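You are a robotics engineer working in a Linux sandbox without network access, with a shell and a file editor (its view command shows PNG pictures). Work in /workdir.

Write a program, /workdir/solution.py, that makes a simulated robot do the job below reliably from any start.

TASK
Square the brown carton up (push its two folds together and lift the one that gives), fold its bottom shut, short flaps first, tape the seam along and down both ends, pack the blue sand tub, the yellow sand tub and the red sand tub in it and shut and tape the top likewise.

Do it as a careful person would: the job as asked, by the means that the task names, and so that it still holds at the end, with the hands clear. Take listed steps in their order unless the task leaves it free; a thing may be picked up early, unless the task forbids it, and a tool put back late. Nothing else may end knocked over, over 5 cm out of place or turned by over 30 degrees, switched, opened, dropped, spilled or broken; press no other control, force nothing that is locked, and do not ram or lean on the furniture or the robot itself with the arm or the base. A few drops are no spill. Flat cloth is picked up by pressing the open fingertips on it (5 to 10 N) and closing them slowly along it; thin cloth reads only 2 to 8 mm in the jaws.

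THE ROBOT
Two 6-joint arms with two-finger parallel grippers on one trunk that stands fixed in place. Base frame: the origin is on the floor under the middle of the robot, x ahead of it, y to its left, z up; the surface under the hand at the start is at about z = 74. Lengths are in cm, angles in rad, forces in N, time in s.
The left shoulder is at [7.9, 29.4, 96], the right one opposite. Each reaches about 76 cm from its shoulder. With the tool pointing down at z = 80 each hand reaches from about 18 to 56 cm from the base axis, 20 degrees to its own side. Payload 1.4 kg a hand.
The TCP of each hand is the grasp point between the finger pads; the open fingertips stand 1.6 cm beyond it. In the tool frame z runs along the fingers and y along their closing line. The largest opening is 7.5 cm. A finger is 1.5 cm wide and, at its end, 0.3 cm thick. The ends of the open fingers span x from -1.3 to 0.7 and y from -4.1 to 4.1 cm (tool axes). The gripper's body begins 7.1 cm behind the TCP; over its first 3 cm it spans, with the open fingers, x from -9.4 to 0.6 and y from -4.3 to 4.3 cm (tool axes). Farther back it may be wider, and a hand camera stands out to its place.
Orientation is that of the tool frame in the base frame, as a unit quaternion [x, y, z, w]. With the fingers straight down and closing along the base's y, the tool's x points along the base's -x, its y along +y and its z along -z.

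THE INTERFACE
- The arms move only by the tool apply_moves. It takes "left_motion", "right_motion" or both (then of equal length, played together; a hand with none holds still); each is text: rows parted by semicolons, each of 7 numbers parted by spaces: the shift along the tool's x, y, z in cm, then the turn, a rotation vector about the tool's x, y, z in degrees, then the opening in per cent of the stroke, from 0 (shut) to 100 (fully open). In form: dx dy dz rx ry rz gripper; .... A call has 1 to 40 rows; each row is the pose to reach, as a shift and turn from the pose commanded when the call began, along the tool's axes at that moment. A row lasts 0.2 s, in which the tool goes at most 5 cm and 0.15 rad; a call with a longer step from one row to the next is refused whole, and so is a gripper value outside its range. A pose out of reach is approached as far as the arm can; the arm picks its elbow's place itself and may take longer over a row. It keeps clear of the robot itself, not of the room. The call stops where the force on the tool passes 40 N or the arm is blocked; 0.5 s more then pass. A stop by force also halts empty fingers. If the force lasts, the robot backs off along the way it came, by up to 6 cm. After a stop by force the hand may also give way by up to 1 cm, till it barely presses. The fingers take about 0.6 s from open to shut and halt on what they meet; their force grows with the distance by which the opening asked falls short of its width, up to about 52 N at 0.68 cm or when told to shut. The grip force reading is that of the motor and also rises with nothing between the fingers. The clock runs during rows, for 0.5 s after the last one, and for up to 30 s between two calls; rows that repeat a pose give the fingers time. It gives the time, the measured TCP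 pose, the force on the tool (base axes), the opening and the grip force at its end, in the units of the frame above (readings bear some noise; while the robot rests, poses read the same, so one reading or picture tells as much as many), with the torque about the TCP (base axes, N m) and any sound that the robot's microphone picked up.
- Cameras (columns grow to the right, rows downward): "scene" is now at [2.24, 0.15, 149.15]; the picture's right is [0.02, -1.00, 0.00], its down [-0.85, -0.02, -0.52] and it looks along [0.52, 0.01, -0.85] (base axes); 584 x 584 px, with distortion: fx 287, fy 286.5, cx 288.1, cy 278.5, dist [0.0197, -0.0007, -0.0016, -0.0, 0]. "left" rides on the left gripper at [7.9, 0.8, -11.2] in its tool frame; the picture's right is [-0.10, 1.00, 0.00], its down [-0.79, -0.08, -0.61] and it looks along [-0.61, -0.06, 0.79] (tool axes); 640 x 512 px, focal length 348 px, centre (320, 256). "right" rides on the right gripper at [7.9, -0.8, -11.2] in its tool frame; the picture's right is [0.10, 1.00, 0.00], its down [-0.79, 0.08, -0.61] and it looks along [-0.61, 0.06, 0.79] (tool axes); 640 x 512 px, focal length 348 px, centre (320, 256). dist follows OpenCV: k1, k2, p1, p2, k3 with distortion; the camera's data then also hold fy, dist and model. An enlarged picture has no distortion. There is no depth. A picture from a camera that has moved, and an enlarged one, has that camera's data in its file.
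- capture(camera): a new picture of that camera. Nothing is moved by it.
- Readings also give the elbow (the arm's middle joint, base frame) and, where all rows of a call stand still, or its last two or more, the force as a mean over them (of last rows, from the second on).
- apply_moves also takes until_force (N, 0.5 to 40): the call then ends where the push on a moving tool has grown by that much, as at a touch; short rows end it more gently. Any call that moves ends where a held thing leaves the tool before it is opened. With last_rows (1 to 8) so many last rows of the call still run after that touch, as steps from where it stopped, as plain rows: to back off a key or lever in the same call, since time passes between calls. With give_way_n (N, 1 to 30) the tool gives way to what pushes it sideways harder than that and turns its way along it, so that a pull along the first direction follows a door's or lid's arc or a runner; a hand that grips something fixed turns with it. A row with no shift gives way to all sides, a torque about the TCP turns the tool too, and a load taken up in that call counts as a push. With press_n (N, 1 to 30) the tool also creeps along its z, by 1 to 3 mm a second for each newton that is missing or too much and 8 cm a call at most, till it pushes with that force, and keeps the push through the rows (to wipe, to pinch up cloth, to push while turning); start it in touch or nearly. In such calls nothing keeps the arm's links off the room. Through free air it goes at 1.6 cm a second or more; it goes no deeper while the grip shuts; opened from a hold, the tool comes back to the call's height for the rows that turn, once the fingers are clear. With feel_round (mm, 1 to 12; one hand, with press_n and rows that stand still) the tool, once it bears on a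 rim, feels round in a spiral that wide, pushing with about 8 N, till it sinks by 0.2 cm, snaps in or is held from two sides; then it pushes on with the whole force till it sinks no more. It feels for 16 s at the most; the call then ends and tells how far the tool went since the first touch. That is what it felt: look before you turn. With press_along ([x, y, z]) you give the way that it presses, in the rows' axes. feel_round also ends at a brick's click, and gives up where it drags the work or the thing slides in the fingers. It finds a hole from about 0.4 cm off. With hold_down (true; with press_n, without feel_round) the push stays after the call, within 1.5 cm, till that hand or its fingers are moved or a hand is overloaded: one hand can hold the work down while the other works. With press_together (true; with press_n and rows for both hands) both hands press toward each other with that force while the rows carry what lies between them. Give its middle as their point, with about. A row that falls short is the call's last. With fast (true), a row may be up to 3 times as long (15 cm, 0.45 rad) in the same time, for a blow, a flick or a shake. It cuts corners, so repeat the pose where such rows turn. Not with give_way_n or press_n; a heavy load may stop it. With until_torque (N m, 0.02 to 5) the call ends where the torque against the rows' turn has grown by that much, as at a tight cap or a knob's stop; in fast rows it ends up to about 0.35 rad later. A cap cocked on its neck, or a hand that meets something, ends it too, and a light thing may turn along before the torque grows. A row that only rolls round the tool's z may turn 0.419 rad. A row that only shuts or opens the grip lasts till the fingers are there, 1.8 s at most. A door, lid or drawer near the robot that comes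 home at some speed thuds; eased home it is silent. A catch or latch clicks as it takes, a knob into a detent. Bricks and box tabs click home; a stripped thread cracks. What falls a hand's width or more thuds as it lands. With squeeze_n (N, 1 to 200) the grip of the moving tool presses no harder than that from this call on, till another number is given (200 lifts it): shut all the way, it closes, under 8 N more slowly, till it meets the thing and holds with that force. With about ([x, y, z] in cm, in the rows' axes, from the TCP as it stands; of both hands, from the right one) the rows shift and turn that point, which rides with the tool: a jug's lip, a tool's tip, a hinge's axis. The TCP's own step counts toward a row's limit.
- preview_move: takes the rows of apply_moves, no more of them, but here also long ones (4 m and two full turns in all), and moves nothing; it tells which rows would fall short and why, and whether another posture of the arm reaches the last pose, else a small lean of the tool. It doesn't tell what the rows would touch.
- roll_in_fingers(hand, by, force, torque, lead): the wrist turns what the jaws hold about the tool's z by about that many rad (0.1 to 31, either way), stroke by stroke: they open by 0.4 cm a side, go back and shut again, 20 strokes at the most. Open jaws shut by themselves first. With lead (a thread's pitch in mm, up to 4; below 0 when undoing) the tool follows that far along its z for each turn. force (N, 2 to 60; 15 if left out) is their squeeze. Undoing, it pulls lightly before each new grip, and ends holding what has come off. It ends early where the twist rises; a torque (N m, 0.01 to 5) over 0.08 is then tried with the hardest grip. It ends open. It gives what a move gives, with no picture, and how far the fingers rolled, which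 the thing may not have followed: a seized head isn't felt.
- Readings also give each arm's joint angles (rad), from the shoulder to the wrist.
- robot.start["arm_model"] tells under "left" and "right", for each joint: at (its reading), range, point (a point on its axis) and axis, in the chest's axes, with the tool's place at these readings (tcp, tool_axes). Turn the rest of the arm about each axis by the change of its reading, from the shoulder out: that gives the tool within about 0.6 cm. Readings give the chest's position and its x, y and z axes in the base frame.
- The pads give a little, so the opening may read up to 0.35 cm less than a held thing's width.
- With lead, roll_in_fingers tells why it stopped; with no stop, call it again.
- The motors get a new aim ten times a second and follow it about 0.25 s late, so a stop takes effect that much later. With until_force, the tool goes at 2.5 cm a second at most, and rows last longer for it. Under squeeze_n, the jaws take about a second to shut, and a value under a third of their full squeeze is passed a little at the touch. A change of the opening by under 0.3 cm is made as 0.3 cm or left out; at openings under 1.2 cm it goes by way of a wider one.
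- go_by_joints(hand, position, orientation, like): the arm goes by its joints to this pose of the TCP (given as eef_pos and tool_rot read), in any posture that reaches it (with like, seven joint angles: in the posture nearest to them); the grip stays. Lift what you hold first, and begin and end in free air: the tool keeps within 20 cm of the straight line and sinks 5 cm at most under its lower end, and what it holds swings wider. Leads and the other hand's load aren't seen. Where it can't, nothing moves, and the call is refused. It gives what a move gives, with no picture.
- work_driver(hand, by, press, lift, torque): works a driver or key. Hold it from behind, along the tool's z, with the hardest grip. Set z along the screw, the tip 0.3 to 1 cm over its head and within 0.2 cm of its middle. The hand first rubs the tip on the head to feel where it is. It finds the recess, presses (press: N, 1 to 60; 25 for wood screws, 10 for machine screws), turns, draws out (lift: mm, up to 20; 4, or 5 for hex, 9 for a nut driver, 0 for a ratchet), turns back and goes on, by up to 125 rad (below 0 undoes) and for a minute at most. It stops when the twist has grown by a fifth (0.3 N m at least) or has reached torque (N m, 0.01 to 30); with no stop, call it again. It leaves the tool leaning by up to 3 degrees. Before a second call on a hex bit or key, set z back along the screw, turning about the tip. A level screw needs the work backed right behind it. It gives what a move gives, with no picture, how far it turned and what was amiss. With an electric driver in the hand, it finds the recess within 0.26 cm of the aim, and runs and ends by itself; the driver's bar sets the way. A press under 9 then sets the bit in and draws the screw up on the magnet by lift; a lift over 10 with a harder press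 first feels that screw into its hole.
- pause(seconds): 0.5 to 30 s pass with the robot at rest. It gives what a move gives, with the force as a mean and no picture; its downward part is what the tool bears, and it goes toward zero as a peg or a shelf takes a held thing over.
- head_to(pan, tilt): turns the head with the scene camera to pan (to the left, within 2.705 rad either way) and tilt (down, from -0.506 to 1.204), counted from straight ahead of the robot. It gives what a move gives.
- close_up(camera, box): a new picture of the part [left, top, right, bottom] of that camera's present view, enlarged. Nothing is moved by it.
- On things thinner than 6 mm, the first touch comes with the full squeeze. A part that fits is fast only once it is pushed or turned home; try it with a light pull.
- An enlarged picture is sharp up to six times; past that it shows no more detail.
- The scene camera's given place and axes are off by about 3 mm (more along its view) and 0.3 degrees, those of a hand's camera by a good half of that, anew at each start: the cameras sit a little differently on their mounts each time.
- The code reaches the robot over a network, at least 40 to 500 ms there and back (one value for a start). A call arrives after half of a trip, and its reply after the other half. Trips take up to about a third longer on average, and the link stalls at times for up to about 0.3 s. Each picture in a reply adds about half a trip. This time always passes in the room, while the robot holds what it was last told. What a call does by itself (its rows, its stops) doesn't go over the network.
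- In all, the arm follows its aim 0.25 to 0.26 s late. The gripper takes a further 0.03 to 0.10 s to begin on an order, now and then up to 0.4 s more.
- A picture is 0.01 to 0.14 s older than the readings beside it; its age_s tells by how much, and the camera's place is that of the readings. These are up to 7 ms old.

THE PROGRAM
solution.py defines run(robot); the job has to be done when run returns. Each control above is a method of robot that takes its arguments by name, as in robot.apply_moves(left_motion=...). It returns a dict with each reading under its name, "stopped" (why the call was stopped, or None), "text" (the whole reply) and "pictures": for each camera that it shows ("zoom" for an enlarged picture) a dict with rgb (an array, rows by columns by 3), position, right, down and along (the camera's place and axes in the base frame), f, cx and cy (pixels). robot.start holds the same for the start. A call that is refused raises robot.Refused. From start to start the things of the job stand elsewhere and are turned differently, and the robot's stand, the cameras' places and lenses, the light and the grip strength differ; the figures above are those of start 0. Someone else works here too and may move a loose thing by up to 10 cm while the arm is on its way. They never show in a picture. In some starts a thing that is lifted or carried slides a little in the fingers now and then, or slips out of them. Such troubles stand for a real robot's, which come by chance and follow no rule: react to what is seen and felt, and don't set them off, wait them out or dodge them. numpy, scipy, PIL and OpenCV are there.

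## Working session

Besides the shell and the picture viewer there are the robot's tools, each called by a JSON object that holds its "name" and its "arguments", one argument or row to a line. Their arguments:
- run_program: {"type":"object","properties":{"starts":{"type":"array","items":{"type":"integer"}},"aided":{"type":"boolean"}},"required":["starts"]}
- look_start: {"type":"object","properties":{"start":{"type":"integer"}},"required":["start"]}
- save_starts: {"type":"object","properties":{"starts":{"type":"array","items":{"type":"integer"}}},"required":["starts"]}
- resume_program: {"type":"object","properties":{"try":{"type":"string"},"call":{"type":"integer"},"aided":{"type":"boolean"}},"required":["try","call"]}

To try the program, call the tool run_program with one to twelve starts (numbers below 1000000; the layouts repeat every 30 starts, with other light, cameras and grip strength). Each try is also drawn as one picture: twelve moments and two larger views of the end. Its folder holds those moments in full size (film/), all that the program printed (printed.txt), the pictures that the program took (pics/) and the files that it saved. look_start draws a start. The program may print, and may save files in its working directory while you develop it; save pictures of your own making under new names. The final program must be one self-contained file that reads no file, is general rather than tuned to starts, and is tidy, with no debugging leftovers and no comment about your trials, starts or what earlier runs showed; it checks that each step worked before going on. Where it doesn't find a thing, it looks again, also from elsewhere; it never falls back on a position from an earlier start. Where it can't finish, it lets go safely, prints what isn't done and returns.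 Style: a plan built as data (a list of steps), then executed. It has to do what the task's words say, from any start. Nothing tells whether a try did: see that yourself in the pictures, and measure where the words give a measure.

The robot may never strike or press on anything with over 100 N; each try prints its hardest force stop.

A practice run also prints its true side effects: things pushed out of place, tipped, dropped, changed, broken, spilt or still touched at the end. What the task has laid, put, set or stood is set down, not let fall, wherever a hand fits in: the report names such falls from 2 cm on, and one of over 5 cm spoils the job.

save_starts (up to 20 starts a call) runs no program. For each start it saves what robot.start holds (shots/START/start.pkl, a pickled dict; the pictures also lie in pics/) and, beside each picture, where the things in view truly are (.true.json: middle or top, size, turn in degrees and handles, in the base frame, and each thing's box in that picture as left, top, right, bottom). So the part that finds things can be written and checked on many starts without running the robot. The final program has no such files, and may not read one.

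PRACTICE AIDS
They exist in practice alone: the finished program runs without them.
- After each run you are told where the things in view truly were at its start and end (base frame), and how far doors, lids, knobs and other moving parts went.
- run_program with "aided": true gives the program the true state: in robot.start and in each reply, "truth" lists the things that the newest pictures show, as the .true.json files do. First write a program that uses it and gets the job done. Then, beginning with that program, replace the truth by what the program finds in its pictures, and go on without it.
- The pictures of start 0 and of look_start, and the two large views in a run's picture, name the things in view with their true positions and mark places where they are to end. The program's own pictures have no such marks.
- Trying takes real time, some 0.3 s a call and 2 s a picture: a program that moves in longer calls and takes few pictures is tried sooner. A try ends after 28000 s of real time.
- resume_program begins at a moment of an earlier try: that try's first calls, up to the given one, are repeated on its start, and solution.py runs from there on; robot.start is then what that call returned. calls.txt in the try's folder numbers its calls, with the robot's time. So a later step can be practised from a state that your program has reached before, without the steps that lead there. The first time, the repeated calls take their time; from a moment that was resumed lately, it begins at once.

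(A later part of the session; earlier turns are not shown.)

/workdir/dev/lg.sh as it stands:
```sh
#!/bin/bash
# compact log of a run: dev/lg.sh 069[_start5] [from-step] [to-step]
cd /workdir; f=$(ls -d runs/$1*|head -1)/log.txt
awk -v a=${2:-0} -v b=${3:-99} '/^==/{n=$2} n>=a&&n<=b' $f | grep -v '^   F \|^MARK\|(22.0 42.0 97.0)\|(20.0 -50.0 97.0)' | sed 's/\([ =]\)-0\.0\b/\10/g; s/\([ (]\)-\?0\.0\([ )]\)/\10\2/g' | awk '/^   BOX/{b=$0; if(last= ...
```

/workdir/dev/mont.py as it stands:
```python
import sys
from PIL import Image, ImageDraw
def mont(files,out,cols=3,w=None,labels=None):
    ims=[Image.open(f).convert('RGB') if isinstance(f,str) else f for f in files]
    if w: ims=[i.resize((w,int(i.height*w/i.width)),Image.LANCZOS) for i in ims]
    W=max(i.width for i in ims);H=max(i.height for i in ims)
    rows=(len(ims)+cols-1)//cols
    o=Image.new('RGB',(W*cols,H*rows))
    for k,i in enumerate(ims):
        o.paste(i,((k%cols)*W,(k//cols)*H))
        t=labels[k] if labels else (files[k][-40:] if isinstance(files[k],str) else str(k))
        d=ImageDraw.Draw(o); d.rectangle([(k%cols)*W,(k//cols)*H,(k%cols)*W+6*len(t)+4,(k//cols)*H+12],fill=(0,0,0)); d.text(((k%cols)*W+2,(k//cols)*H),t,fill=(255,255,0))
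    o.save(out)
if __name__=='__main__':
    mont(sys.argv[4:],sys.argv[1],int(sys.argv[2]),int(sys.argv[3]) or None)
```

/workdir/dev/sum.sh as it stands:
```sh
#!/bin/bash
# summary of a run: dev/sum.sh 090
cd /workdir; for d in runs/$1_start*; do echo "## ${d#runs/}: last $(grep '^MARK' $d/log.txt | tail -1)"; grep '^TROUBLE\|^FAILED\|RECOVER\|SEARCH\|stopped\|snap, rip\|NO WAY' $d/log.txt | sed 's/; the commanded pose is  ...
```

{"name": "run_program", "arguments": {
  "starts": [17,4,20,19,7,11,15,1],
  "aided": true
}}

```text
start 17: the program ran to its end; ended at 902 s after 376 calls; force stops 0; side effects: none; picture: runs/090_start17/film.png
truly, at the start (base frame, cm): blue sand tub middle [49.8, 7.0, 76.5], turned -88.0 degrees; brown carton inside top [49.9, -22.3, 81.8], turned -105.0 degrees; yellow sand tub middle [55.7, -0.9, 76.5], turned -51.0 degrees; red sand tub middle [58.8, 8.5, 76.5], turned -81.0 degrees; brown carton left bottom flap middle [47.0, -17.9, 74.8], turned to 0.0 degrees (shut 90.0, open 0.0); brown carton front bottom flap middle [45.7, -21.2, 74.2], turned to 0.0 degrees (shut 90.0, open 0.0); brown carton back bottom flap middle [41.7, -35.6, 75.1], turned to 0.0 degrees (shut 90.0, open 0.0); brown carton left wall middle [55.2, -20.1, 74.8], turned to 2.0 degrees (shut 90.0, open 0.0); brown carton back wall middle [50.3, -38.0, 75.1], turned to 178.0 degrees (shut 90.0, open 0.0); folded yellow t-shirt middle [56.8, 30.8, 77.1], turned -89.0 degrees; folded yellow t-shirt middle [57.9, 30.1, 75.0], turned -91.0 degrees; order tray middle [55.2, 4.0, 74.6], turned -69.0 degrees; brown carton left top flap middle [63.3, -22.3, 74.8], turned to 0.0 degrees (shut 90.0, open 0.0); brown carton front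 top flap middle [62.8, -25.8, 74.2], turned to 0.0 degrees (shut 90.0, open 0.0)
truly, at the end (base frame, cm): brown carton middle [45.0, -27.6, 86.6], turned -47.0 degrees; blue sand tub middle [49.8, 7.0, 76.5], turned -88.0 degrees; yellow sand tub middle [56.2, -0.1, 76.5], turned -51.0 degrees; red sand tub middle [58.8, 8.5, 76.5], turned -81.0 degrees; brown carton front bottom flap middle [47.2, -25.6, 94.1], turned to 51.5 degrees (shut 90.0, open 0.0); brown carton front top flap middle [45.1, -27.6, 77.8], turned to 0.6 degrees (shut 90.0, open 0.0); red tape gun middle [53.8, -50.1, 76.9], turned 51.0 degrees; folded yellow t-shirt middle [56.8, 30.8, 77.1], turned -89.0 degrees; brown carton left bottom flap middle [45.7, -17.2, 91.5], turned to 88.1 degrees (shut 90.0, open 0.0); brown carton right bottom flap middle [55.8, -27.9, 91.3], turned to 90.7 degrees (shut 90.0, open 0.0); folded yellow t-shirt middle [57.9, 30.1, 75.0], turned -91.0 degrees; brown carton left wall middle [43.2, -14.3, 86.6], turned to 88.6 degrees (shut 90.0, open 0.0); brown carton right wall middle [58.4, -30.7, 86.6], turned to 88.6 degrees (shut 90.0, open 0.0)
truly, parts that move: brown carton left bottom flap turns from 90 (shut) to 0 (open) degrees: 0 at the start, -0.6 to 141.4 on the way, 88.1 at the end; brown carton front bottom flap turns from 90 (shut) to 0 (open) degrees: 0 at the start, -35 to 88.4 on the way, 51.5 at the end; brown carton back bottom flap turns from 90 (shut) to 0 (open) degrees: 0 at the start, -20.3 to 88.6 on the way, 51.7 at the end; brown carton left wall turns from 90 (shut) to 0 (open) degrees: 2 at the start, 2 to 135 on the way, 88.6 at the end; brown carton back wall turns from 90 (shut) to 0 (open) degrees: 178 at the start, 45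 to 178 on the way, 91.4 at the end; brown carton left top flap turns from 90 (shut) to 0 (open) degrees: 0 at the start, 0 to 0 on the way, 0 at the end; brown carton front top flap turns from 90 (shut) to 0 (open) degrees: 0 at the start, -1.6 to 5 on the way, 0.6 at the end; brown carton right bottom flap turns from 90 (shut) to 0 (open) degrees: -0 at the start, -0 to 150.4 on the way, 90.7 at the end
Trouble with "tape the bottom": the tape gun has slipped in the fingers.
Trouble with "tape the bottom": the long flaps do not go shut.
Trouble with "tape the bottom": the long flaps do not go shut.

start 4: the program ran to its end; ended at 1437 s after 638 calls; force stops 0; side effects: none; picture: runs/090_start4/film.png
truly, at the start (base frame, cm): brown carton middle [47.2, -16.1, 74.2], turned -82.0 degrees; blue sand tub middle [51.9, 14.1, 76.5], turned -112.0 degrees; brown carton inside top [42.8, -16.7, 81.8], turned -82.0 degrees; yellow sand tub middle [54.1, 4.5, 76.5], turned -75.0 degrees; red sand tub middle [60.8, 11.9, 76.5], turned -105.0 degrees; brown carton left bottom flap middle [38.3, -13.8, 74.8], turned to 0.0 degrees (shut 90.0, open 0.0); brown carton front bottom flap middle [38.4, -17.3, 74.2], turned to 0.0 degrees (shut 90.0, open 0.0); brown carton left wall middle [46.7, -12.6, 74.8], turned to 2.0 degrees (shut 90.0, open 0.0); brown carton back bottom flap middle [40.4, -32.2, 75.1], turned to 0.0 degrees (shut 90.0, open 0.0); brown carton back wall middle [49.2, -30.9, 75.1], turned to 178.0 degrees (shut 90.0, open 0.0); brown carton left top flap middle [55.2, -11.5, 74.8], turned to 0.0 degrees (shut 90.0, open 0.0); folded yellow t-shirt middle [51.8, 35.8, 77.1], turned -89.0 degrees; brown carton front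 top flap middle [56.0, -14.9, 74.2], turned to 0.0 degrees (shut 90.0, open 0.0); folded yellow t-shirt middle [52.9, 35.1, 75.0], turned -91.0 degrees; brown carton back top flap middle [58.0, -29.7, 75.1], turned to 0.0 degrees (shut 90.0, open 0.0); order tray middle [55.6, 9.1, 74.6], turned -93.0 degrees
truly, at the end (base frame, cm): brown carton middle [53.7, -16.8, 79.2], turned -51.0 degrees; red sand tub middle [51.3, -27.3, 76.8], turned -125.0 degrees; folded yellow t-shirt middle [51.8, 35.8, 77.1], turned -89.0 degrees; brown carton back wall middle [41.8, -26.6, 79.2], turned to 91.1 degrees (shut 90.0, open 0.0); brown carton back top flap middle [44.8, -24.2, 84.3], turned to 90.2 degrees (shut 90.0, open 0.0); folded yellow t-shirt middle [52.9, 35.1, 75.0], turned -91.0 degrees; brown carton right top flap middle [52.3, -27.5, 83.9], turned to 89.9 degrees (shut 90.0, open 0.0); brown carton back bottom flap middle [44.8, -24.2, 74.2], turned to 90.0 degrees (shut 90.0, open 0.0); brown carton left top flap middle [43.2, -15.9, 83.9], turned to 89.9 degrees (shut 90.0, open 0.0); brown carton right wall middle [54.7, -30.4, 79.2], turned to 88.9 degrees (shut 90.0, open 0.0)
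truly, parts that move: brown carton left bottom flap turns from 90 (shut) to 0 (open) degrees: 0 at the start, 0 to 145.6 on the way, 89.7 at the end; brown carton front bottom flap turns from 90 (shut) to 0 (open) degrees: 0 at the start, -35.3 to 90.3 on the way, 89.9 at the end; brown carton left wall turns from 90 (shut) to 0 (open) degrees: 2 at the start, 2 to 135 on the way, 88.9 at the end; brown carton back bottom flap turns from 90 (shut) to 0 (open) degrees: 0 at the start, -20.3 to 90.3 on the way, 90 at the end; brown carton back wall turns from 90 (shut) to 0 (open) degrees: 178 at the start, 45 to 178 on the way, 91.1 at the end; brown carton left top flap turns from 90 (shut) to 0 (open) degrees: 0 at the start, 0 to 125.7 on the way, 89.9 at the end; brown carton front top flap turns from 90 (shut) to 0 (open) degrees: 0 at the start, -21.1 to 90.3 on the way, 90.2 at the end; brown carton back top flap turns from 90 (shut) to 0 (open) degrees: 0 at the start, -34.7 to 90.3 on the way, 90.2 at the end
Trouble with "pack the red tub": a move was stopped: stopped in row 4 (left hand): the held thing left the tool; the commanded pose is now the measured one.
The carton is packed and taped.

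start 20: the program ran to its end; ended at 1386 s after 665 calls; force stops 0; side effects: none; picture: runs/090_start20/film.png
truly, at the start (base frame, cm): brown carton middle [52.1, -20.2, 74.2], turned -73.0 degrees; blue sand tub middle [49.9, 13.5, 76.5], turned -109.0 degrees; brown carton inside top [47.9, -21.5, 81.8], turned -73.0 degrees; yellow sand tub middle [52.6, 4.1, 76.5], turned -72.0 degrees; red sand tub middle [58.8, 11.7, 76.5], turned -103.0 degrees; brown carton left bottom flap middle [43.0, -19.4, 74.8], turned to 0.0 degrees (shut 90.0, open 0.0); brown carton front bottom flap middle [43.7, -22.8, 74.2], turned to 0.0 degrees (shut 90.0, open 0.0); brown carton left wall middle [51.1, -16.8, 74.8], turned to 2.0 degrees (shut 90.0, open 0.0); brown carton back bottom flap middle [48.1, -37.2, 75.1], turned to 0.0 degrees (shut 90.0, open 0.0); brown carton left top flap middle [59.2, -14.3, 74.8], turned to 0.0 degrees (shut 90.0, open 0.0); brown carton back wall middle [56.6, -34.5, 75.1], turned to 178.0 degrees (shut 90.0, open 0.0); brown carton front top flap middle [60.6, -17.6, 74.2], turned to 0.0 degrees (shut 90.0, open 0.0); brown carton back top flap middle [65.1, -31.9, 75.1], turned to 0.0 degrees (shut 90.0, open 0.0); folded yellow t-shirt middle [56.8, 35.8, 77.1], turned -89.0 degrees; order tray middle [53.8, 8.7, 74.6], turned -91.0 degrees; folded yellow t-shirt middle [57.9, 35.1, 75.0], turned -91.0 degrees
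truly, at the end (base frame, cm): brown carton middle [56.4, -16.4, 79.2], turned -51.0 degrees; red sand tub middle [53.8, -26.8, 76.8], turned 172.0 degrees; brown carton back wall middle [44.7, -26.3, 79.2], turned to 91.2 degrees (shut 90.0, open 0.0); brown carton back top flap middle [47.6, -23.9, 84.3], turned to 90.2 degrees (shut 90.0, open 0.0); folded yellow t-shirt middle [56.8, 35.8, 77.1], turned -89.0 degrees; folded yellow t-shirt middle [57.9, 35.1, 75.0], turned -91.0 degrees; brown carton right top flap middle [55.1, -27.1, 83.9], turned to 89.9 degrees (shut 90.0, open 0.0)
truly, parts that move: brown carton left bottom flap turns from 90 (shut) to 0 (open) degrees: 0 at the start, 0 to 143.7 on the way, 89.7 at the end; brown carton front bottom flap turns from 90 (shut) to 0 (open) degrees: 0 at the start, -34.4 to 90.3 on the way, 89.9 at the end; brown carton left wall turns from 90 (shut) to 0 (open) degrees: 2 at the start, 2 to 135 on the way, 88.8 at the end; brown carton back bottom flap turns from 90 (shut) to 0 (open) degrees: 0 at the start, -21.3 to 90.3 on the way, 90 at the end; brown carton left top flap turns from 90 (shut) to 0 (open) degrees: 0 at the start, 0 to 126.6 on the way, 89.9 at the end; brown carton back wall turns from 90 (shut) to 0 (open) degrees: 178 at the start, 45 to 178 on the way, 91.2 at the end; brown carton front top flap turns from 90 (shut) to 0 (open) degrees: 0 at the start, -23.8 to 90.3 on the way, 90.2 at the end; brown carton back top flap turns from 90 (shut) to 0 (open) degrees: 0 at the start, -34 to 90.3 on the way, 90.2 at the end
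Trouble with "tape the bottom": the tape has torn.
The carton is packed and taped.

start 19: the program ran to its end; ended at 919 s after 421 calls; force stops 0; side effects: none; picture: runs/090_start19/film.png
truly, at the start (base frame, cm): brown carton middle [51.3, -14.9, 74.2], turned -86.0 degrees; blue sand tub middle [54.3, 18.6, 76.5], turned -120.0 degrees; brown carton inside top [46.9, -15.2, 81.8], turned -86.0 degrees; yellow sand tub middle [55.2, 8.8, 76.5], turned -82.0 degrees; red sand tub middle [62.8, 15.2, 76.5], turned -113.0 degrees; brown carton left bottom flap middle [42.6, -12.0, 74.8], turned to 0.0 degrees (shut 90.0, open 0.0); brown carton front bottom flap middle [42.4, -15.5, 74.2], turned to 0.0 degrees (shut 90.0, open 0.0); brown carton left wall middle [51.1, -11.4, 74.8], turned to 2.0 degrees (shut 90.0, open 0.0); brown carton back bottom flap middle [43.5, -30.5, 75.1], turned to 0.0 degrees (shut 90.0, open 0.0); brown carton back wall middle [52.3, -29.8, 75.1], turned to 178.0 degrees (shut 90.0, open 0.0); brown carton left top flap middle [59.5, -10.8, 74.8], turned to 0.0 degrees (shut 90.0, open 0.0); brown carton front top flap middle [60.2, -14.3, 74.2], turned to 0.0 degrees (shut 90.0, open 0.0); brown carton back top flap middle [61.2, -29.2, 75.1], turned to 0.0 degrees (shut 90.0, open 0.0); order tray middle [57.3, 13.2, 74.6], turned -101.0 degrees; folded yellow t-shirt middle [56.8, 40.8, 77.1], turned -89.0 degrees
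truly, at the end (base frame, cm): brown carton middle [56.7, -16.4, 79.2], turned -81.0 degrees; blue sand tub middle [54.3, 18.6, 76.5], turned -120.0 degrees; brown carton inside top [49.2, -17.6, 74.8], turned -81.0 degrees; yellow sand tub middle [55.2, 8.8, 76.5], turned -82.0 degrees; red sand tub middle [62.8, 15.2, 76.5], turned -113.0 degrees; brown carton back top flap middle [41.0, -19.6, 88.1], turned to -10.9 degrees (shut 90.0, open 0.0); brown carton right top flap middle [51.0, -29.0, 87.7], turned to -0.0 degrees (shut 90.0, open 0.0); red tape gun middle [52.2, -45.6, 76.9], turned 56.0 degrees; folded yellow t-shirt middle [56.8, 40.8, 77.1], turned -89.0 degrees; brown carton back wall middle [41.7, -19.5, 79.2], turned to 92.6 degrees (shut 90.0, open 0.0); brown carton right wall middle [51.0, -29.0, 79.2], turned to 87.4 degrees (shut 90.0, open 0.0); folded yellow t-shirt middle [57.9, 40.1, 75.0], turned -91.0 degrees
truly, parts that move: brown carton left bottom flap turns from 90 (shut) to 0 (open) degrees: 0 at the start, 0 to 146.3 on the way, 89.8 at the end; brown carton front bottom flap turns from 90 (shut) to 0 (open) degrees: 0 at the start, -35 to 90.3 on the way, 90.1 at the end; brown carton left wall turns from 90 (shut) to 0 (open) degrees: 2 at the start, 2 to 135 on the way, 87.4 at the end; brown carton back bottom flap turns from 90 (shut) to 0 (open) degrees: 0 at the start, -19.8 to 90.3 on the way, 90 at the end; brown carton back wall turns from 90 (shut) to 0 (open) degrees: 178 at the start, 45 to 178 on the way, 92.6 at the end; brown carton left top flap turns from 90 (shut) to 0 (open) degrees: 0 at the start, 0 to 0 on the way, 0 at the end; brown carton front top flap turns from 90 (shut) to 0 (open) degrees: 0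 at the start, -22.2 to 24.1 on the way, -7.4 at the end; brown carton back top flap turns from 90 (shut) to 0 (open) degrees: 0 at the start, -34.6 to 4.9 on the way, -10.9 at the end
Trouble with "pack the blue tub": the blue tub has been moved.
Trouble with "pack the blue tub": the blue tub has been moved.
Trouble with "pack the blue tub": the blue tub has been moved.

start 7: the program ran to its end; ended at 1335 s after 613 calls; force stops 0; side effects: none; picture: runs/090_start7/film.png
truly, at the start (base frame, cm): blue sand tub middle [48.8, 14.2, 76.5], turned -99.0 degrees; brown carton inside top [38.5, -17.4, 81.8], turned -100.0 degrees; yellow sand tub middle [53.1, 5.4, 76.5], turned -62.0 degrees; red sand tub middle [58.0, 14.1, 76.5], turned -92.0 degrees; brown carton left bottom flap middle [35.1, -13.2, 74.8], turned to 0.0 degrees (shut 90.0, open 0.0); brown carton front bottom flap middle [34.1, -16.6, 74.2], turned to 0.0 degrees (shut 90.0, open 0.0); brown carton left wall middle [43.5, -14.7, 74.8], turned to 2.0 degrees (shut 90.0, open 0.0); brown carton back bottom flap middle [31.4, -31.3, 75.1], turned to 0.0 degrees (shut 90.0, open 0.0); brown carton left top flap middle [51.8, -16.3, 74.8], turned to 0.0 degrees (shut 90.0, open 0.0); brown carton back wall middle [40.2, -32.9, 75.1], turned to 178.0 degrees (shut 90.0, open 0.0); folded yellow t-shirt middle [46.8, 35.8, 77.1], turned -89.0 degrees; brown carton front top flap middle [51.6, -19.8, 74.2], turned to 0.0 degrees (shut 90.0, open 0.0); folded yellow t-shirt middle [47.9, 35.1, 75.0], turned -91.0 degrees; brown carton back top flap middle [48.9, -34.5, 75.1], turned to 0.0 degrees (shut 90.0, open 0.0); order tray middle [53.5, 10.3, 74.6], turned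 -80.0 degrees; white dish middle [67.5, 38.0, 75.1], turned -90.0 degrees
truly, at the end (base frame, cm): red sand tub middle [51.6, -26.9, 76.8], turned -123.0 degrees; folded yellow t-shirt middle [46.8, 35.8, 77.1], turned -89.0 degrees; folded yellow t-shirt middle [47.9, 35.1, 75.0], turned -91.0 degrees; brown carton back wall middle [41.9, -26.7, 79.2], turned to 91.1 degrees (shut 90.0, open 0.0); brown carton back top flap middle [44.8, -24.2, 84.3], turned to 90.2 degrees (shut 90.0, open 0.0); brown carton right top flap middle [52.4, -27.2, 83.9], turned to 89.9 degrees (shut 90.0, open 0.0); brown carton left top flap middle [42.9, -15.9, 83.9], turned to 89.9 degrees (shut 90.0, open 0.0); tea towel middle [47.7, -73.9, 76.1], its own corners [[36.5, -74.5, 74.1], [45.6, -78.7, 74.1], [60.5, -76.2, 74.1], [46.2, -76.6, 79.9]], 20% lying open; brown carton right wall middle [54.9, -30.0, 79.2], turned to 88.9 degrees (shut 90.0, open 0.0)
truly, parts that move: brown carton left bottom flap turns from 90 (shut) to 0 (open) degrees: 0 at the start, 0 to 146.3 on the way, 89.7 at the end; brown carton front bottom flap turns from 90 (shut) to 0 (open) degrees: 0 at the start, -35.4 to 90.3 on the way, 89.9 at the end; brown carton left wall turns from 90 (shut) to 0 (open) degrees: 2 at the start, 2 to 135 on the way, 88.9 at the end; brown carton back bottom flap turns from 90 (shut) to 0 (open) degrees: 0 at the start, -18.5 to 90.3 on the way, 90 at the end; brown carton left top flap turns from 90 (shut) to 0 (open) degrees: 0 at the start, 0 to 125.8 on the way, 89.9 at the end; brown carton back wall turns from 90 (shut) to 0 (open) degrees: 178 at the start, 45 to 178 on the way, 91.1 at the end; brown carton front top flap turns from 90 (shut) to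 0 (open) degrees: 0 at the start, -21.5 to 90.3 on the way, 90.2 at the end; brown carton back top flap turns from 90 (shut) to 0 (open) degrees: 0 at the start, -34.5 to 90.3 on the way, 90.2 at the end
The carton is packed and taped.

start 11: the program ran to its end; ended at 1223 s after 594 calls; force stops 0; side effects: none; picture: runs/090_start11/film.png
truly, at the start (base frame, cm): blue sand tub middle [47.7, 8.3, 76.5], turned -96.0 degrees; brown carton inside top [42.8, -21.9, 81.8], turned -97.0 degrees; yellow sand tub middle [52.6, -0.2, 76.5], turned -58.0 degrees; red sand tub middle [56.9, 8.7, 76.5], turned -89.0 degrees; brown carton left bottom flap middle [39.2, -18.0, 74.8], turned to 0.0 degrees (shut 90.0, open 0.0); brown carton front bottom flap middle [38.4, -21.4, 74.2], turned to 0.0 degrees (shut 90.0, open 0.0); brown carton left wall middle [47.7, -18.9, 74.8], turned to 2.0 degrees (shut 90.0, open 0.0); brown carton back bottom flap middle [36.7, -36.3, 75.1], turned to 0.0 degrees (shut 90.0, open 0.0); folded yellow t-shirt middle [51.8, 30.8, 77.1], turned -89.0 degrees; brown carton back wall middle [45.6, -37.3, 75.1], turned to 178.0 degrees (shut 90.0, open 0.0); folded yellow t-shirt middle [52.9, 30.1, 75.0], turned -91.0 degrees; brown carton left top flap middle [56.1, -19.9, 74.8], turned to 0.0 degrees (shut 90.0, open 0.0); brown carton front top flap middle [56.1, -23.4, 74.2], turned to 0.0 degrees (shut 90.0, open 0.0); order tray middle [52.7, 4.6, 74.6], turned -77.0 degrees; brown carton back top flap middle [54.4, -38.3, 75.1], turned to 0.0 degrees (shut 90.0, open 0.0)
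truly, at the end (base frame, cm): brown carton middle [53.8, -17.9, 79.2], turned -48.0 degrees; red sand tub middle [51.9, -28.3, 76.8], turned -114.0 degrees; brown carton back top flap middle [44.7, -26.3, 86.7], turned to 51.1 degrees (shut 90.0, open 0.0); brown carton back wall middle [42.5, -28.3, 79.2], turned to 91.1 degrees (shut 90.0, open 0.0); folded yellow t-shirt middle [51.8, 30.8, 77.1], turned -89.0 degrees; folded yellow t-shirt middle [52.9, 30.1, 75.0], turned -91.0 degrees; brown carton right top flap middle [53.0, -28.6, 84.1], turned to 87.9 degrees (shut 90.0, open 0.0); brown carton left top flap middle [43.3, -17.5, 84.1], turned to 87.8 degrees (shut 90.0, open 0.0); brown carton right wall middle [55.6, -31.5, 79.2], turned to 88.9 degrees (shut 90.0, open 0.0); red tape gun middle [58.2, -55.8, 76.9], turned 67.0 degrees; brown carton left wall middle [40.7, -14.7, 79.2], turned to 88.9 degrees (shut 90.0, open 0.0); brown carton front top flap middle [51.6, -19.8, 86.7], turned to 50.9 degrees (shut 90.0, open 0.0)
truly, parts that move: brown carton left bottom flap turns from 90 (shut) to 0 (open) degrees: 0 at the start, 0 to 145.9 on the way, 89.7 at the end; brown carton front bottom flap turns from 90 (shut) to 0 (open) degrees: 0 at the start, -35.1 to 90.3 on the way, 90 at the end; brown carton left wall turns from 90 (shut) to 0 (open) degrees: 2 at the start, 2 to 135 on the way, 88.9 at the end; brown carton back bottom flap turns from 90 (shut) to 0 (open) degrees: 0 at the start, -19.3 to 90.3 on the way, 90 at the end; brown carton back wall turns from 90 (shut) to 0 (open) degrees: 178 at the start, 45 to 178 on the way, 91.1 at the end; brown carton left top flap turns from 90 (shut) to 0 (open) degrees: 0 at the start,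 0 to 125.1 on the way, 87.8 at the end; brown carton front top flap turns from 90 (shut) to 0 (open) degrees: 0 at the start, -21.3 to 90.3 on the way, 50.9 at the end; brown carton back top flap turns from 90 (shut) to 0 (open) degrees: 0 at the start, -34.1 to 90.3 on the way, 51.1 at the end
Trouble with "square the carton": the flat carton slid from under the left finger.
Trouble with "tape the top": a move was stopped: stopped in row 8 (right hand): the held thing left the tool; the commanded pose is now the measured one.
Trouble with "lay the gun ready for the top": the right hand cannot reach its place.

start 15: the program ran to its end; ended at 1220 s after 598 calls; force stops 0; side effects: none; picture: runs/090_start15/film.png
truly, at the start (base frame, cm): brown carton middle [47.5, -21.6, 74.2], turned -70.0 degrees; blue sand tub middle [48.9, 9.4, 76.5], turned -111.0 degrees; brown carton inside top [43.3, -23.1, 81.8], turned -70.0 degrees; yellow sand tub middle [51.4, -0.1, 76.5], turned -73.0 degrees; red sand tub middle [57.9, 7.4, 76.5], turned -104.0 degrees; brown carton left bottom flap middle [38.3, -21.2, 74.8], turned to 0.0 degrees (shut 90.0, open 0.0); brown carton front bottom flap middle [39.1, -24.6, 74.2], turned to 0.0 degrees (shut 90.0, open 0.0); brown carton left wall middle [46.3, -18.3, 74.8], turned to 2.0 degrees (shut 90.0, open 0.0); folded yellow t-shirt middle [51.8, 30.8, 77.1], turned -89.0 degrees; folded yellow t-shirt middle [52.9, 30.1, 75.0], turned -91.0 degrees; brown carton left top flap middle [54.2, -15.3, 74.8], turned to 0.0 degrees (shut 90.0, open 0.0); brown carton back bottom flap middle [44.3, -38.7, 75.1], turned to 0.0 degrees (shut 90.0, open 0.0); brown carton front top flap middle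 [55.8, -18.5, 74.2], turned to 0.0 degrees (shut 90.0, open 0.0); brown carton back wall middle [52.7, -35.6, 75.1], turned to 178.0 degrees (shut 90.0, open 0.0); order tray middle [52.8, 4.6, 74.6], turned -92.0 degrees; brown carton back top flap middle [61.0, -32.6, 75.1], turned to 0.0 degrees (shut 90.0, open 0.0)
truly, at the end (base frame, cm): blue sand tub middle [47.2, -21.1, 76.4], turned -29.0 degrees; yellow sand tub middle [41.5, -16.7, 76.8], turned 66.0 degrees; red sand tub middle [49.7, -26.5, 76.8], turned -175.0 degrees; brown carton back wall middle [41.0, -26.8, 79.2], turned to 91.1 degrees (shut 90.0, open 0.0); brown carton back top flap middle [43.9, -24.4, 84.3], turned to 90.2 degrees (shut 90.0, open 0.0); folded yellow t-shirt middle [51.8, 30.8, 77.1], turned -89.0 degrees; folded yellow t-shirt middle [52.9, 30.1, 75.0], turned -91.0 degrees; brown carton right top flap middle [51.5, -27.6, 83.9], turned to 89.9 degrees (shut 90.0, open 0.0); brown carton back bottom flap middle [43.9, -24.4, 74.2], turned to 90.0 degrees (shut 90.0, open 0.0); brown carton left top flap middle [42.2, -16.1, 83.9], turned to 89.9 degrees (shut 90.0, open 0.0); brown carton right wall middle [54.0, -30.5, 79.2], turned to 88.9 degrees (shut 90.0, open 0.0)
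truly, parts that move: brown carton left bottom flap turns from 90 (shut) to 0 (open) degrees: 0 at the start, 0 to 146.6 on the way, 89.7 at the end; brown carton front bottom flap turns from 90 (shut) to 0 (open) degrees: 0 at the start, -34.8 to 90.3 on the way, 90 at the end; brown carton left wall turns from 90 (shut) to 0 (open) degrees: 2 at the start, 2 to 135 on the way, 88.9 at the end; brown carton left top flap turns from 90 (shut) to 0 (open) degrees: 0 at the start, 0 to 124.3 on the way, 89.9 at the end; brown carton back bottom flap turns from 90 (shut) to 0 (open) degrees: 0 at the start, -19 to 90.3 on the way, 90 at the end; brown carton front top flap turns from 90 (shut) to 0 (open) degrees: 0 at the start, -22.6 to 90.3 on the way, 90.2 at the end; brown carton back wall turns from 90 (shut) to 0 (open) degrees: 178 at the start, 45 to 178 on the way, 91.1 at the end; brown carton back top flap turns from 90 (shut) to 0 (open) degrees: 0 at the start, -34 to 90.3 on the way, 90.2 at the end
The carton is packed and taped.

start 1: the program ran to its end; ended at 1257 s after 610 calls; force stops 0; side effects: none; picture: runs/090_start1/film.png
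truly, at the start (base frame, cm): brown carton middle [46.4, -19.4, 74.2], turned -78.0 degrees; blue sand tub middle [48.6, 13.9, 76.5], turned -108.0 degrees; brown carton inside top [42.1, -20.3, 81.8], turned -78.0 degrees; yellow sand tub middle [51.6, 4.6, 76.5], turned -70.0 degrees; red sand tub middle [57.7, 12.4, 76.5], turned -101.0 degrees; brown carton left bottom flap middle [37.4, -17.7, 74.8], turned to 0.0 degrees (shut 90.0, open 0.0); brown carton front bottom flap middle [37.8, -21.3, 74.2], turned to 0.0 degrees (shut 90.0, open 0.0); brown carton left wall middle [45.7, -15.9, 74.8], turned to 2.0 degrees (shut 90.0, open 0.0); brown carton back bottom flap middle [41.0, -35.9, 75.1], turned to 0.0 degrees (shut 90.0, open 0.0); folded yellow t-shirt middle [51.8, 35.8, 77.1], turned -89.0 degrees; brown carton left top flap middle [54.0, -14.1, 74.8], turned to 0.0 degrees (shut 90.0, open 0.0); brown carton back wall middle [49.7, -34.0, 75.1], turned to 178.0 degrees (shut 90.0, open 0.0); brown carton front top flap middle [55.1, -17.5, 74.2], turned to 0.0 degrees (shut 90.0, open 0.0); folded yellow t-shirt middle [52.9, 35.1, 75.0], turned -91.0 degrees; brown carton back top flap middle [58.3, -32.1, 75.1], turned to 0.0 degrees (shut 90.0, open 0.0); order tray middle [52.7, 9.3, 74.6], turned -89.0 degrees
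truly, at the end (base frame, cm): red sand tub middle [51.3, -27.4, 76.8], turned -114.0 degrees; brown carton back wall middle [42.0, -27.0, 79.2], turned to 91.1 degrees (shut 90.0, open 0.0); folded yellow t-shirt middle [51.8, 35.8, 77.1], turned -89.0 degrees; brown carton back top flap middle [44.9, -24.5, 84.3], turned to 90.2 degrees (shut 90.0, open 0.0); folded yellow t-shirt middle [52.9, 35.1, 75.0], turned -91.0 degrees; brown carton right top flap middle [52.4, -27.5, 83.9], turned to 89.9 degrees (shut 90.0, open 0.0); brown carton left top flap middle [43.0, -16.2, 83.9], turned to 89.9 degrees (shut 90.0, open 0.0); brown carton right wall middle [55.0, -30.4, 79.2], turned to 88.9 degrees (shut 90.0, open 0.0)
truly, parts that move: brown carton left bottom flap turns from 90 (shut) to 0 (open) degrees: 0 at the start, 0 to 145.8 on the way, 89.7 at the end; brown carton front bottom flap turns from 90 (shut) to 0 (open) degrees: 0 at the start, -35.4 to 90.3 on the way, 89.9 at the end; brown carton left wall turns from 90 (shut) to 0 (open) degrees: 2 at the start, 2 to 135 on the way, 88.9 at the end; brown carton back bottom flap turns from 90 (shut) to 0 (open) degrees: 0 at the start, -18 to 90.3 on the way, 90 at the end; brown carton left top flap turns from 90 (shut) to 0 (open) degrees: 0 at the start, 0 to 127.5 on the way, 89.9 at the end; brown carton back wall turns from 90 (shut) to 0 (open) degrees: 178 at the start, 45 to 178 on the way, 91.1 at the end; brown carton front top flap turns from 90 (shut) to 0 (open) degrees: 0 at the start, -21.9 to 90.3 on the way, 90.2 at the end; brown carton back top flap turns from 90 (shut) to 0 (open) degrees: 0 at the start, -34.2 to 90.3 on the way, 90.2 at the end
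The carton is packed and taped.
```

```bash
cd /workdir; dev/sum.sh 090; echo; W=200 dev/lg.sh 090_start17 12 12 | grep -v 'r (.*w[0-9]\|BOX\|SEEN\|HAND\|   GUN' | cut -c1-170 | head -50
```

```text
## 090_start1: last MARK 26 1256.4
## 090_start11: last MARK 24 1167.3
TROUBLE the flat carton slid from under the left finger [('square', 1363)]
FAILED 4 square the carton
t1194 r (58.7 -35.1 82.8) e(1.4 -0.7 11.2) w0.0 stopped in row 8 (right hand): the held thing left the tool
TROUBLE a move was stopped: stopped in row 8 (right hand): the held thing left the tool [('tape', 2086), ('see_roller', 1995), ('travel', 498), ('move', 358), ('play', 443)]
FAILED 25 tape the top
TROUBLE the right hand cannot reach its place [('move_gun', 1930), ('take_gun', 1876), ('travel', 495), ('closest', 205)]
FAILED 23 lay the gun ready for the top
## 090_start15: last MARK 26 1219.6
## 090_start17: last MARK 11 828.3
t678 l (45.9 -17.7 92.1) e(1.5 -2.3 3.9) F(2.9 -3.0 -12.0)lag 12.7*0.70 w3.0 stopped in row 11 (left hand): the arm was blocked (hand on something outside)
t680 l (45.9 -17.7 92.1) e(1.2 -1.2 3.3) F(2.9 -3.0 -12.0)lag 10.3*0.55 w3.0 r (49.8 -56.5 80.6) e(-1.0 -0.4 -2.2) w2.2 stopped in row 3 (left hand): the arm was blocked (hand on something outside)
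TROUBLE the tape gun has slipped in the fingers [('tape', 2086), ('see_roller', 2014)]
FAILED 12 tape the bottom
TROUBLE the long flaps do not go shut [('tape', 2085), ('hold_flaps', 1987)]
FAILED 12 tape the bottom
TROUBLE the long flaps do not go shut [('tape', 2085), ('hold_flaps', 1987)]
FAILED 12 tape the bottom
## 090_start19: last MARK 16 805.1
TROUBLE the blue tub has been moved [('pack', 1807), ('fetch_tub', 1795), ('take_tub', 1726)]
FAILED 17 pack the blue tub
TROUBLE the blue tub has been moved [('pack', 1807), ('fetch_tub', 1795), ('take_tub', 1726)]
FAILED 17 pack the blue tub
TROUBLE the blue tub has been moved [('pack', 1807), ('fetch_tub', 1795), ('take_tub', 1726)]
FAILED 17 pack the blue tub
## 090_start20: last MARK 26 1385.2
t598 (2.3 0.5 0.0 0.5 6.0) -> s 2.12 z 0.97 n 0.32  snap, rip
TROUBLE the tape has torn [('tape', 2089), ('start_strip', 2037), ('confirm_tape', 1970)]
FAILED 12 tape the bottom
## 090_start4: last MARK 26 1436.5
t990 l (59.6 12.3 83.6) e(0.4 -0.1 0.4) w0.0 stopped in row 4 (left hand): the held thing left the tool
TROUBLE a move was stopped: stopped in row 4 (left hand): the held thing left the tool [('pack', 1807), ('fetch_tub', 1795), ('take_tub', 1733), ('move', 358), ('play', 443)]
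FAILED 19 pack the red tub
## 090_start7: last MARK 26 1334.0

== 12 tape the bottom
t672 l (45.5 -17.3 99.7) e(-0.2 0.4 0.3) w7.5 
   TILT 49
   CONFIRM (0 0.0 0.1 -0.1) misfit 0.08 gain 0.00
t674 l (45.5 -17.3 95.9) e(0.1 0 0.8) w7.5 
t678 l (45.9 -17.7 92.1) e(1.5 -2.3 3.9) F(2.9 -3.0 -12.0)lag 12.7*0.70 w3.0 stopped in row 11 (left hand): the arm was blocked (hand on something outside); the commanded
   ANG Bbf=87 Btf=1 Bw=92 fbf=87 ftf=0 lbf=90 ltf=0 lw=88 rbf=91 rtf=0 rw=88 [45.1, -27.8, 86.6] -47.0 90
   ANG Bbf=88 Btf=1 Bw=92 fbf=87 ftf=0 lbf=90 ltf=0 lw=88 rbf=91 rtf=0 rw=88 [45.1, -27.8, 86.6] -47.0 90
   RENEW right (-0.6 -0.1 -0.9) 
   ROLLER (-61.9 0 0.1) misfit 0.25
TROUBLE the tape gun has slipped in the fingers [('tape', 2086), ('see_roller', 2014)]
   BENT 0
   ANG Bbf=89 Btf=1 Bw=92 fbf=88 ftf=0 lbf=90 ltf=0 lw=88 rbf=91 rtf=0 rw=88 [45.1, -27.8, 86.6] -47.0 90
t699 l (44.8 -16.3 97.0) e(-0.3 0.7 -1.4) w3.0 
t700 l (44.0 -15.4 99.2) e(-0.6 1.1 -2.8) w3.0 
t701 l (43.2 -14.6 101.4) e(-0.6 0.9 -2.8) w3.0 
   RENEW left (0 0.1 0.1) 
   ANG Bbf=52 Btf=1 Bw=92 fbf=52 ftf=0 lbf=88 ltf=0 lw=88 rbf=91 rtf=0 rw=88 [45.1, -27.8, 86.6] -47.0 90
   COVER [-78. -14.  -5.  -1.]
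   COVER [-2. -1. -0.  1.]
   ANG Bbf=52 Btf=1 Bw=92 fbf=52 ftf=0 lbf=88 ltf=0 lw=88 rbf=91 rtf=0 rw=88 [45.1, -27.8, 86.6] -47.0 90
FAILED 12 tape the bottom
== 12 tape the bottom
t796 l (45.6 -17.2 99.7) e(-0.1 0.1 0) w7.5 
   TILT 49
   CONFIRM (0 0 0.2 0.5) misfit 0.07 gain 0.00
t798 l (45.6 -17.2 95.9) e(0.1 0 0.3) w7.5 
t802 l (46.0 -17.6 92.1) e(0.7 -0.7 1.7) F(2.9 -3.1 -12.0)lag 7.3*0.40 w3.0 
   ANG Bbf=80 Btf=1 Bw=91 fbf=79 ftf=1 lbf=89 ltf=0 lw=89 rbf=91 rtf=0 rw=89 [45.1, -27.8, 86.6] -47.0 90
TROUBLE the long flaps do not go shut [('tape', 2085), ('hold_flaps', 1987)]
   BENT 0
   ANG Bbf=80 Btf=1 Bw=91 fbf=79 ftf=1 lbf=89 ltf=0 lw=89 rbf=91 rtf=0 rw=89 [45.1, -27.8, 86.6] -47.0 90
t806 l (45.7 -17.3 98.0) e(0.1 -0.1 -0.5) w3.0 
t807 l (44.9 -16.5 100.3) e(0.2 -0.1 -0.4) w3.0 
   ANG Bbf=52 Btf=1 Bw=91 fbf=52 ftf=1 lbf=88 ltf=0 lw=89 rbf=91 rtf=0 rw=89 [45.0, -27.8, 86.6] -47.0 90
   COVER [-72. -12.  -6.  -1.]
   COVER [-1. -1.  0.  1.]
   ANG Bbf=52 Btf=1 Bw=91 fbf=52 ftf=1 lbf=88 ltf=0 lw=89 rbf=91 rtf=0 rw=89 [45.0, -27.8, 86.6] -47.0 90
FAILED 12 tape the bottom
== 12 tape the bottom
t864 l (45.6 -17.1 99.7) e(0.1 0.3 0.1) w7.5 
   TILT 49
   CONFIRM (0 0 0 0.0) misfit 0.07 gain -0.00
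t867 l (45.6 -17.1 95.9) e(0 -0.1 0.2) w7.5 
t870 l (46.0 -17.6 92.1) e(0.7 -0.7 1.7) F(2.9 -3.1 -12.0)lag 7.3*0.40 w3.0 
   ANG Bbf=80 Btf=1 Bw=91 fbf=79 ftf=1 lbf=89 ltf=0 lw=89 rbf=91 rtf=0 rw=89 [45.1, -27.7, 86.6] -47.0 90
TROUBLE the long flaps do not go shut [('tape', 2085), ('hold_flaps', 1987)]
   BENT 0
   ANG Bbf=80 Btf=1 Bw=91 fbf=79 ftf=1 lbf=89 ltf=0 lw=89 rbf=91 rtf=0 rw=89 [45.1, -27.7, 86.6] -47.0 90
t874 l (45.7 -17.2 98.0) e(0.1 0 -0.4) w3.0 
```

```bash
cd /workdir; ls runs/090_start17/*.jpg | grep roller; ls runs/090_start19/pics | tail -12 | tr '\n' ' '; W=200 dev/lg.sh 090_start19 17 17 | head -14
```

```text
runs/090_start17/roller_0693.jpg
454_right.json 454_right.png 455_zoom.json 455_zoom.png 458_scene.json 458_scene.png 459_zoom.json 459_zoom.png 460_zoom.json 460_zoom.png 461_scene.json 461_scene.png == 17 pack the blue tub
   SEEN yellow sand tub (55.6 9.4) err (0.4 0.6)
   SEEN red sand tub (62.9 15.6) err (0.1 0.4)
   SEEN blue sand tub (54.4 19.0) err (0.1 0.4)
   direct blue -1.3
   pass blue right (54.4 19.0 78.6) (43.7 -36.0 78.2) 0.5600556599453881
t829 r (55.2 15.9 89.0) e(0.1 -0.3 0.2) w7.5 
t830 r (54.4 19.0 83.6) e(0.2 0 0.3) w7.5 
   HAND blue (1.8 2.0 0)
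TROUBLE the blue tub has been moved [('pack', 1807), ('fetch_tub', 1795), ('take_tub', 1726)]
   BENT 0
   ANG Bbf=90 Btf=-11 Bw=93 fbf=90 ftf=-7 lbf=90 ltf=0 lw=87 rbf=90 rtf=-0 rw=87 [56.7, -16.4, 79.2] -81.0 90
t840 r (43.5 -48.1 99.2) e(0.2 -0.1 -0.1) w7.5 
   BOX upright (49.6 -17.8 99.8 91.7 -12.0 -8.0 0 0.0) misfit 0.03 err (0.4 0.2 0.2) yaw 0.6 skew 87
```

```bash
cd /workdir && ./py dev/mont.py tmp/m.png 3 560 runs/090_start17/roller_0693.jpg runs/090_start19/pics/454_right.png $(ls runs/090_start11/pics/*zoom.png | tail -1); W=200 dev/lg.sh 090_start19 17 17 | grep HAND; grep CAL runs/090_start19/log.txt | cut -c1-330;  W=200 dev/lg.sh 090_start11 23 25 | tail -32 | cut -c1-180; grep -h 'HAND \(blue\|red\|yellow\)' runs/0[89]*/log.txt | awk '{print $3,$4}' | tr '\n' ' '
```

```text
   HAND blue (1.8 2.0 0)
   HAND blue (1.9 2.0 0)
   HAND blue (1.4 1.6 0)
   CAL left [-0.7 -0.1  0.4 -1.5  1.3 -3.6] [-0.4  -0.68 -0.87 -0.14 -0.11  0.04] 0.0:0.07 1.0:0.06 2.0:0.10 2.1:0.10 3.0:0.09 3.1:0.24 4.0:0.11 4.1:0.13 4.2:0.14 5.0:0.19 5.1:0.21 5.2:0.11 6.0:0.08 7.0:0.08 []
   CAL left [-0.7  0.3  0.8 -2.   1.1 -3.5] [-0.89 -0.41  0.37 -0.17 -0.18  0.17] 0.0:0.10 1.0:0.16 2.0:0.09 2.1:0.05 3.0:0.13 3.1:0.31 4.0:0.10 4.1:0.13 4.2:0.15 5.0:0.13 5.1:0.23 5.2:0.09 6.0:0.10 7.0:0.10 [np.float64(-0.03), np.float64(0.02)]
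   CAL right [-0.2 -0.7  0.5 -1.1 -0.7 -0.3] [ 0.34 -0.14 -0.55 -0.14 -0.02 -0.11] 0.0:0.03 0.1:0.20 0.2:0.09 1.0:0.15 1.1:0.31 1.2:0.11 2.0:0.03 3.0:0.09 3.1:0.08 3.2:0.02 4.0:0.11 4.1:0.12 4.2:0.03 5.0:0.11 5.1:0.14 5.2:0.05 6.0:0.22 7.0:0.24 []
   CAL right [-0.5 -0.6  0.7 -1.8 -1.1 -0.2] [-0.09  0.06  0.05 -0.22 -0.04 -0.  ] 0.0:0.05 0.1:0.19 0.2:0.17 1.0:0.11 1.1:0.25 1.2:0.13 2.0:0.06 3.0:0.10 3.1:0.04 3.2:0.08 4.0:0.24 4.1:0.18 4.2:0.04 5.0:0.03 5.1:0.05 5.2:0.08 6.0:0.09 7.0:0.30 [np.float64(-0.05), np.float64(0.03)]
   CONFIRM (0 0.2 -0.6 1.6) misfit 0.09 gain 0.01
t1188 l (42.7 -17.3 88.6) e(0 -0.2 0.7) w7.5 
t1191 l (43.1 -17.7 84.8) e(-0.2 0.1 0) F(2.8 -3.1 -12.0)lag 7.3*1.00 w3.0 
   ANG Bbf=90 Btf=90 Bw=91 fbf=90 ftf=90 lbf=90 ltf=90 lw=89 rbf=90 rtf=90 rw=89 [53.5, -17.6, 79.2] -48.0 90
   BOX upright (47.5 -22.5 131.5 89.4 90.0 90.0 90.0 90.0) misfit 0.08 err (-0.4 0.2 0.2) yaw 0 skew 89
   ANG Bbf=90 Btf=90 Bw=91 fbf=90 ftf=90 lbf=90 ltf=90 lw=89 rbf=90 rtf=90 rw=89 [53.5, -17.6, 79.2] -48.0 90
t1194 r (58.7 -35.1 82.8) e(1.4 -0.7 11.2) w0.0 stopped in row 8 (right hand): the held thing left the tool; the commanded pose is now the measured one
TROUBLE a move was stopped: stopped in row 8 (right hand): the held thing left the tool; the commanded pose is now the measured one [('tape', 2086), ('see_roller', 1995), ('travel'
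   BENT 0
   ANG Bbf=90 Btf=77 Bw=91 fbf=90 ftf=79 lbf=90 ltf=89 lw=89 rbf=90 rtf=89 rw=89 [53.8, -17.9, 79.2] -48.0 90
t1196 l (42.4 -17.2 90.8) e(-0.1 0.3 -1.3) w3.0 
t1197 l (41.7 -16.5 93.1) e(-0.4 0.5 -2.1) w3.0 
t1198 l (41.0 -15.7 95.4) e(-0.3 0.4 -2.1) w3.0 
   RENEW left (0 0.0 0) 
   RENEW right (0 0.0 -0.2) 
   BOX upright (47.9 -23.1 131.8 89.8 50.0 50.0 90.0 90.0) misfit 0.08 err (-0.3 -0.1 0.2) yaw 0.2 skew 89
   ANG Bbf=90 Btf=51 Bw=91 fbf=90 ftf=51 lbf=90 ltf=88 lw=89 rbf=90 rtf=88 rw=89 [53.8, -17.9, 79.2] -48.0 90
   COVER [-200.  -18.   -8.   -3.]
   COVER [-5. -3. -2. 23.]
   BOX upright (48.0 -23.2 132.0 89.6 52.0 52.0 90.0 90.0) misfit 0.09 err (-0.2 -0.1 0.2) yaw 0.4 skew 89
   ANG Bbf=90 Btf=51 Bw=91 fbf=90 ftf=51 lbf=90 ltf=88 lw=89 rbf=90 rtf=88 rw=89 [53.8, -17.9, 79.2] -48.0 90
FAILED 25 tape the top
== 23 lay the gun ready for the top
   GUN 58.3 -52.0 yaw 67.7 misfit 0.16
   SEEN red tape gun (57.7 -55.9) err (-0.5 -0.1) 0.7
   share 0.4 tilt 31 -0.5868167367351973
TROUBLE the right hand cannot reach its place [('move_gun', 1930), ('take_gun', 1876), ('travel', 495), ('closest', 205)]
   BENT 25.4 r (55.4 -66.0 82.6) [-0.68, 1.31, 0.42, 1.1, 1.06, -1.79]
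   ANG Bbf=90 Btf=51 Bw=91 fbf=90 ftf=51 lbf=90 ltf=88 lw=89 rbf=90 rtf=88 rw=89 [53.8, -17.9, 79.2] -48.0 90
   GUN 58.3 -52.0 yaw 67.8 misfit 0.16
   SEEN red tape gun (57.8 -55.9) err (-0.4 -0.1) 0.8
FAILED 23 lay the gun ready for the top
(-0.9 1.1 (3.3 -3.5 (-0.3 1.1 (0.2 0.2 (0.9 1.1 (-0.7 0.9 (0.2 0.1 (-1.0 0.3 (0.5 0.2 (1.1 1.2 (-1.0 0.3 (0.3 0.2 (-1.3 0.7 (0.3 -0.0 (0.4 0.3 (-1.3 0.7 (0.1 -0.0 (-0.4 0.7 (0.1 -0.2 (-0.1 -0.0 (-0.2 0.0 (1.2 0.4 (-0.6 0.8 (0.5 -0.2 (0.4 0.0 (-0.8 0.6 (4.7 0.4 (0.5 -0.2 (-1.1 0.5 (0.1 -0.1 (0.2 0.0 (0.4 0.1 (-0.9 0.7 (-0.3 -0.0 (-1.1 0.7 (0.3 0.2 (0.9 0.9 (-0.9 0.8 (0.4 0.1 (-0.5 0.9 (-0.1 0.2 (0.2 0.2 (-0.3 1.0 (-0.5 1.0 (-0.6 0.2 (1.0 1.0 (-0.2 -0.3 (-0.3 -0.2 None  (-4.4 4.7 (-1.3 0.4 (0.3 -0.2 (0.1 0.1 (-1.1 0.6 (0.0 -0.1 (-0.8 0.5 (0.1 0.3 (-0.4 -0.1 (-0.8 0.7 (-0.0 -0.3 (-0.8 0.4 (0.1 -0.2 (0.0 0.1 (-0.5 0.3 (-0.2 -0.2 (-0.5 0.3 (0.2 -0.5 (-0.4 -0.5 (-0.4 0.5 (-0.3 -0.5 (-0.6 0.7 (0.3 0.2 (-0.4 0.1 (1.0 0.5 (1.8 2.0 (1.9 2.0 (1.4 1.6 (1.0 0.7 (-0.3 -0.2 (-0.2 -0.2 (-0.7 0.3 (0.5 -0.1 (-0.8 0.5 (0.2 -0.4 (-0.2 -0.2 (-0.9 0.6 (-1.0 0.6 (0.2 -0.4 (-0.9 0.4 (-0.1 0.2 (-0.1 0.1 (-1.0 0.5 (-0.0 0.1 
```

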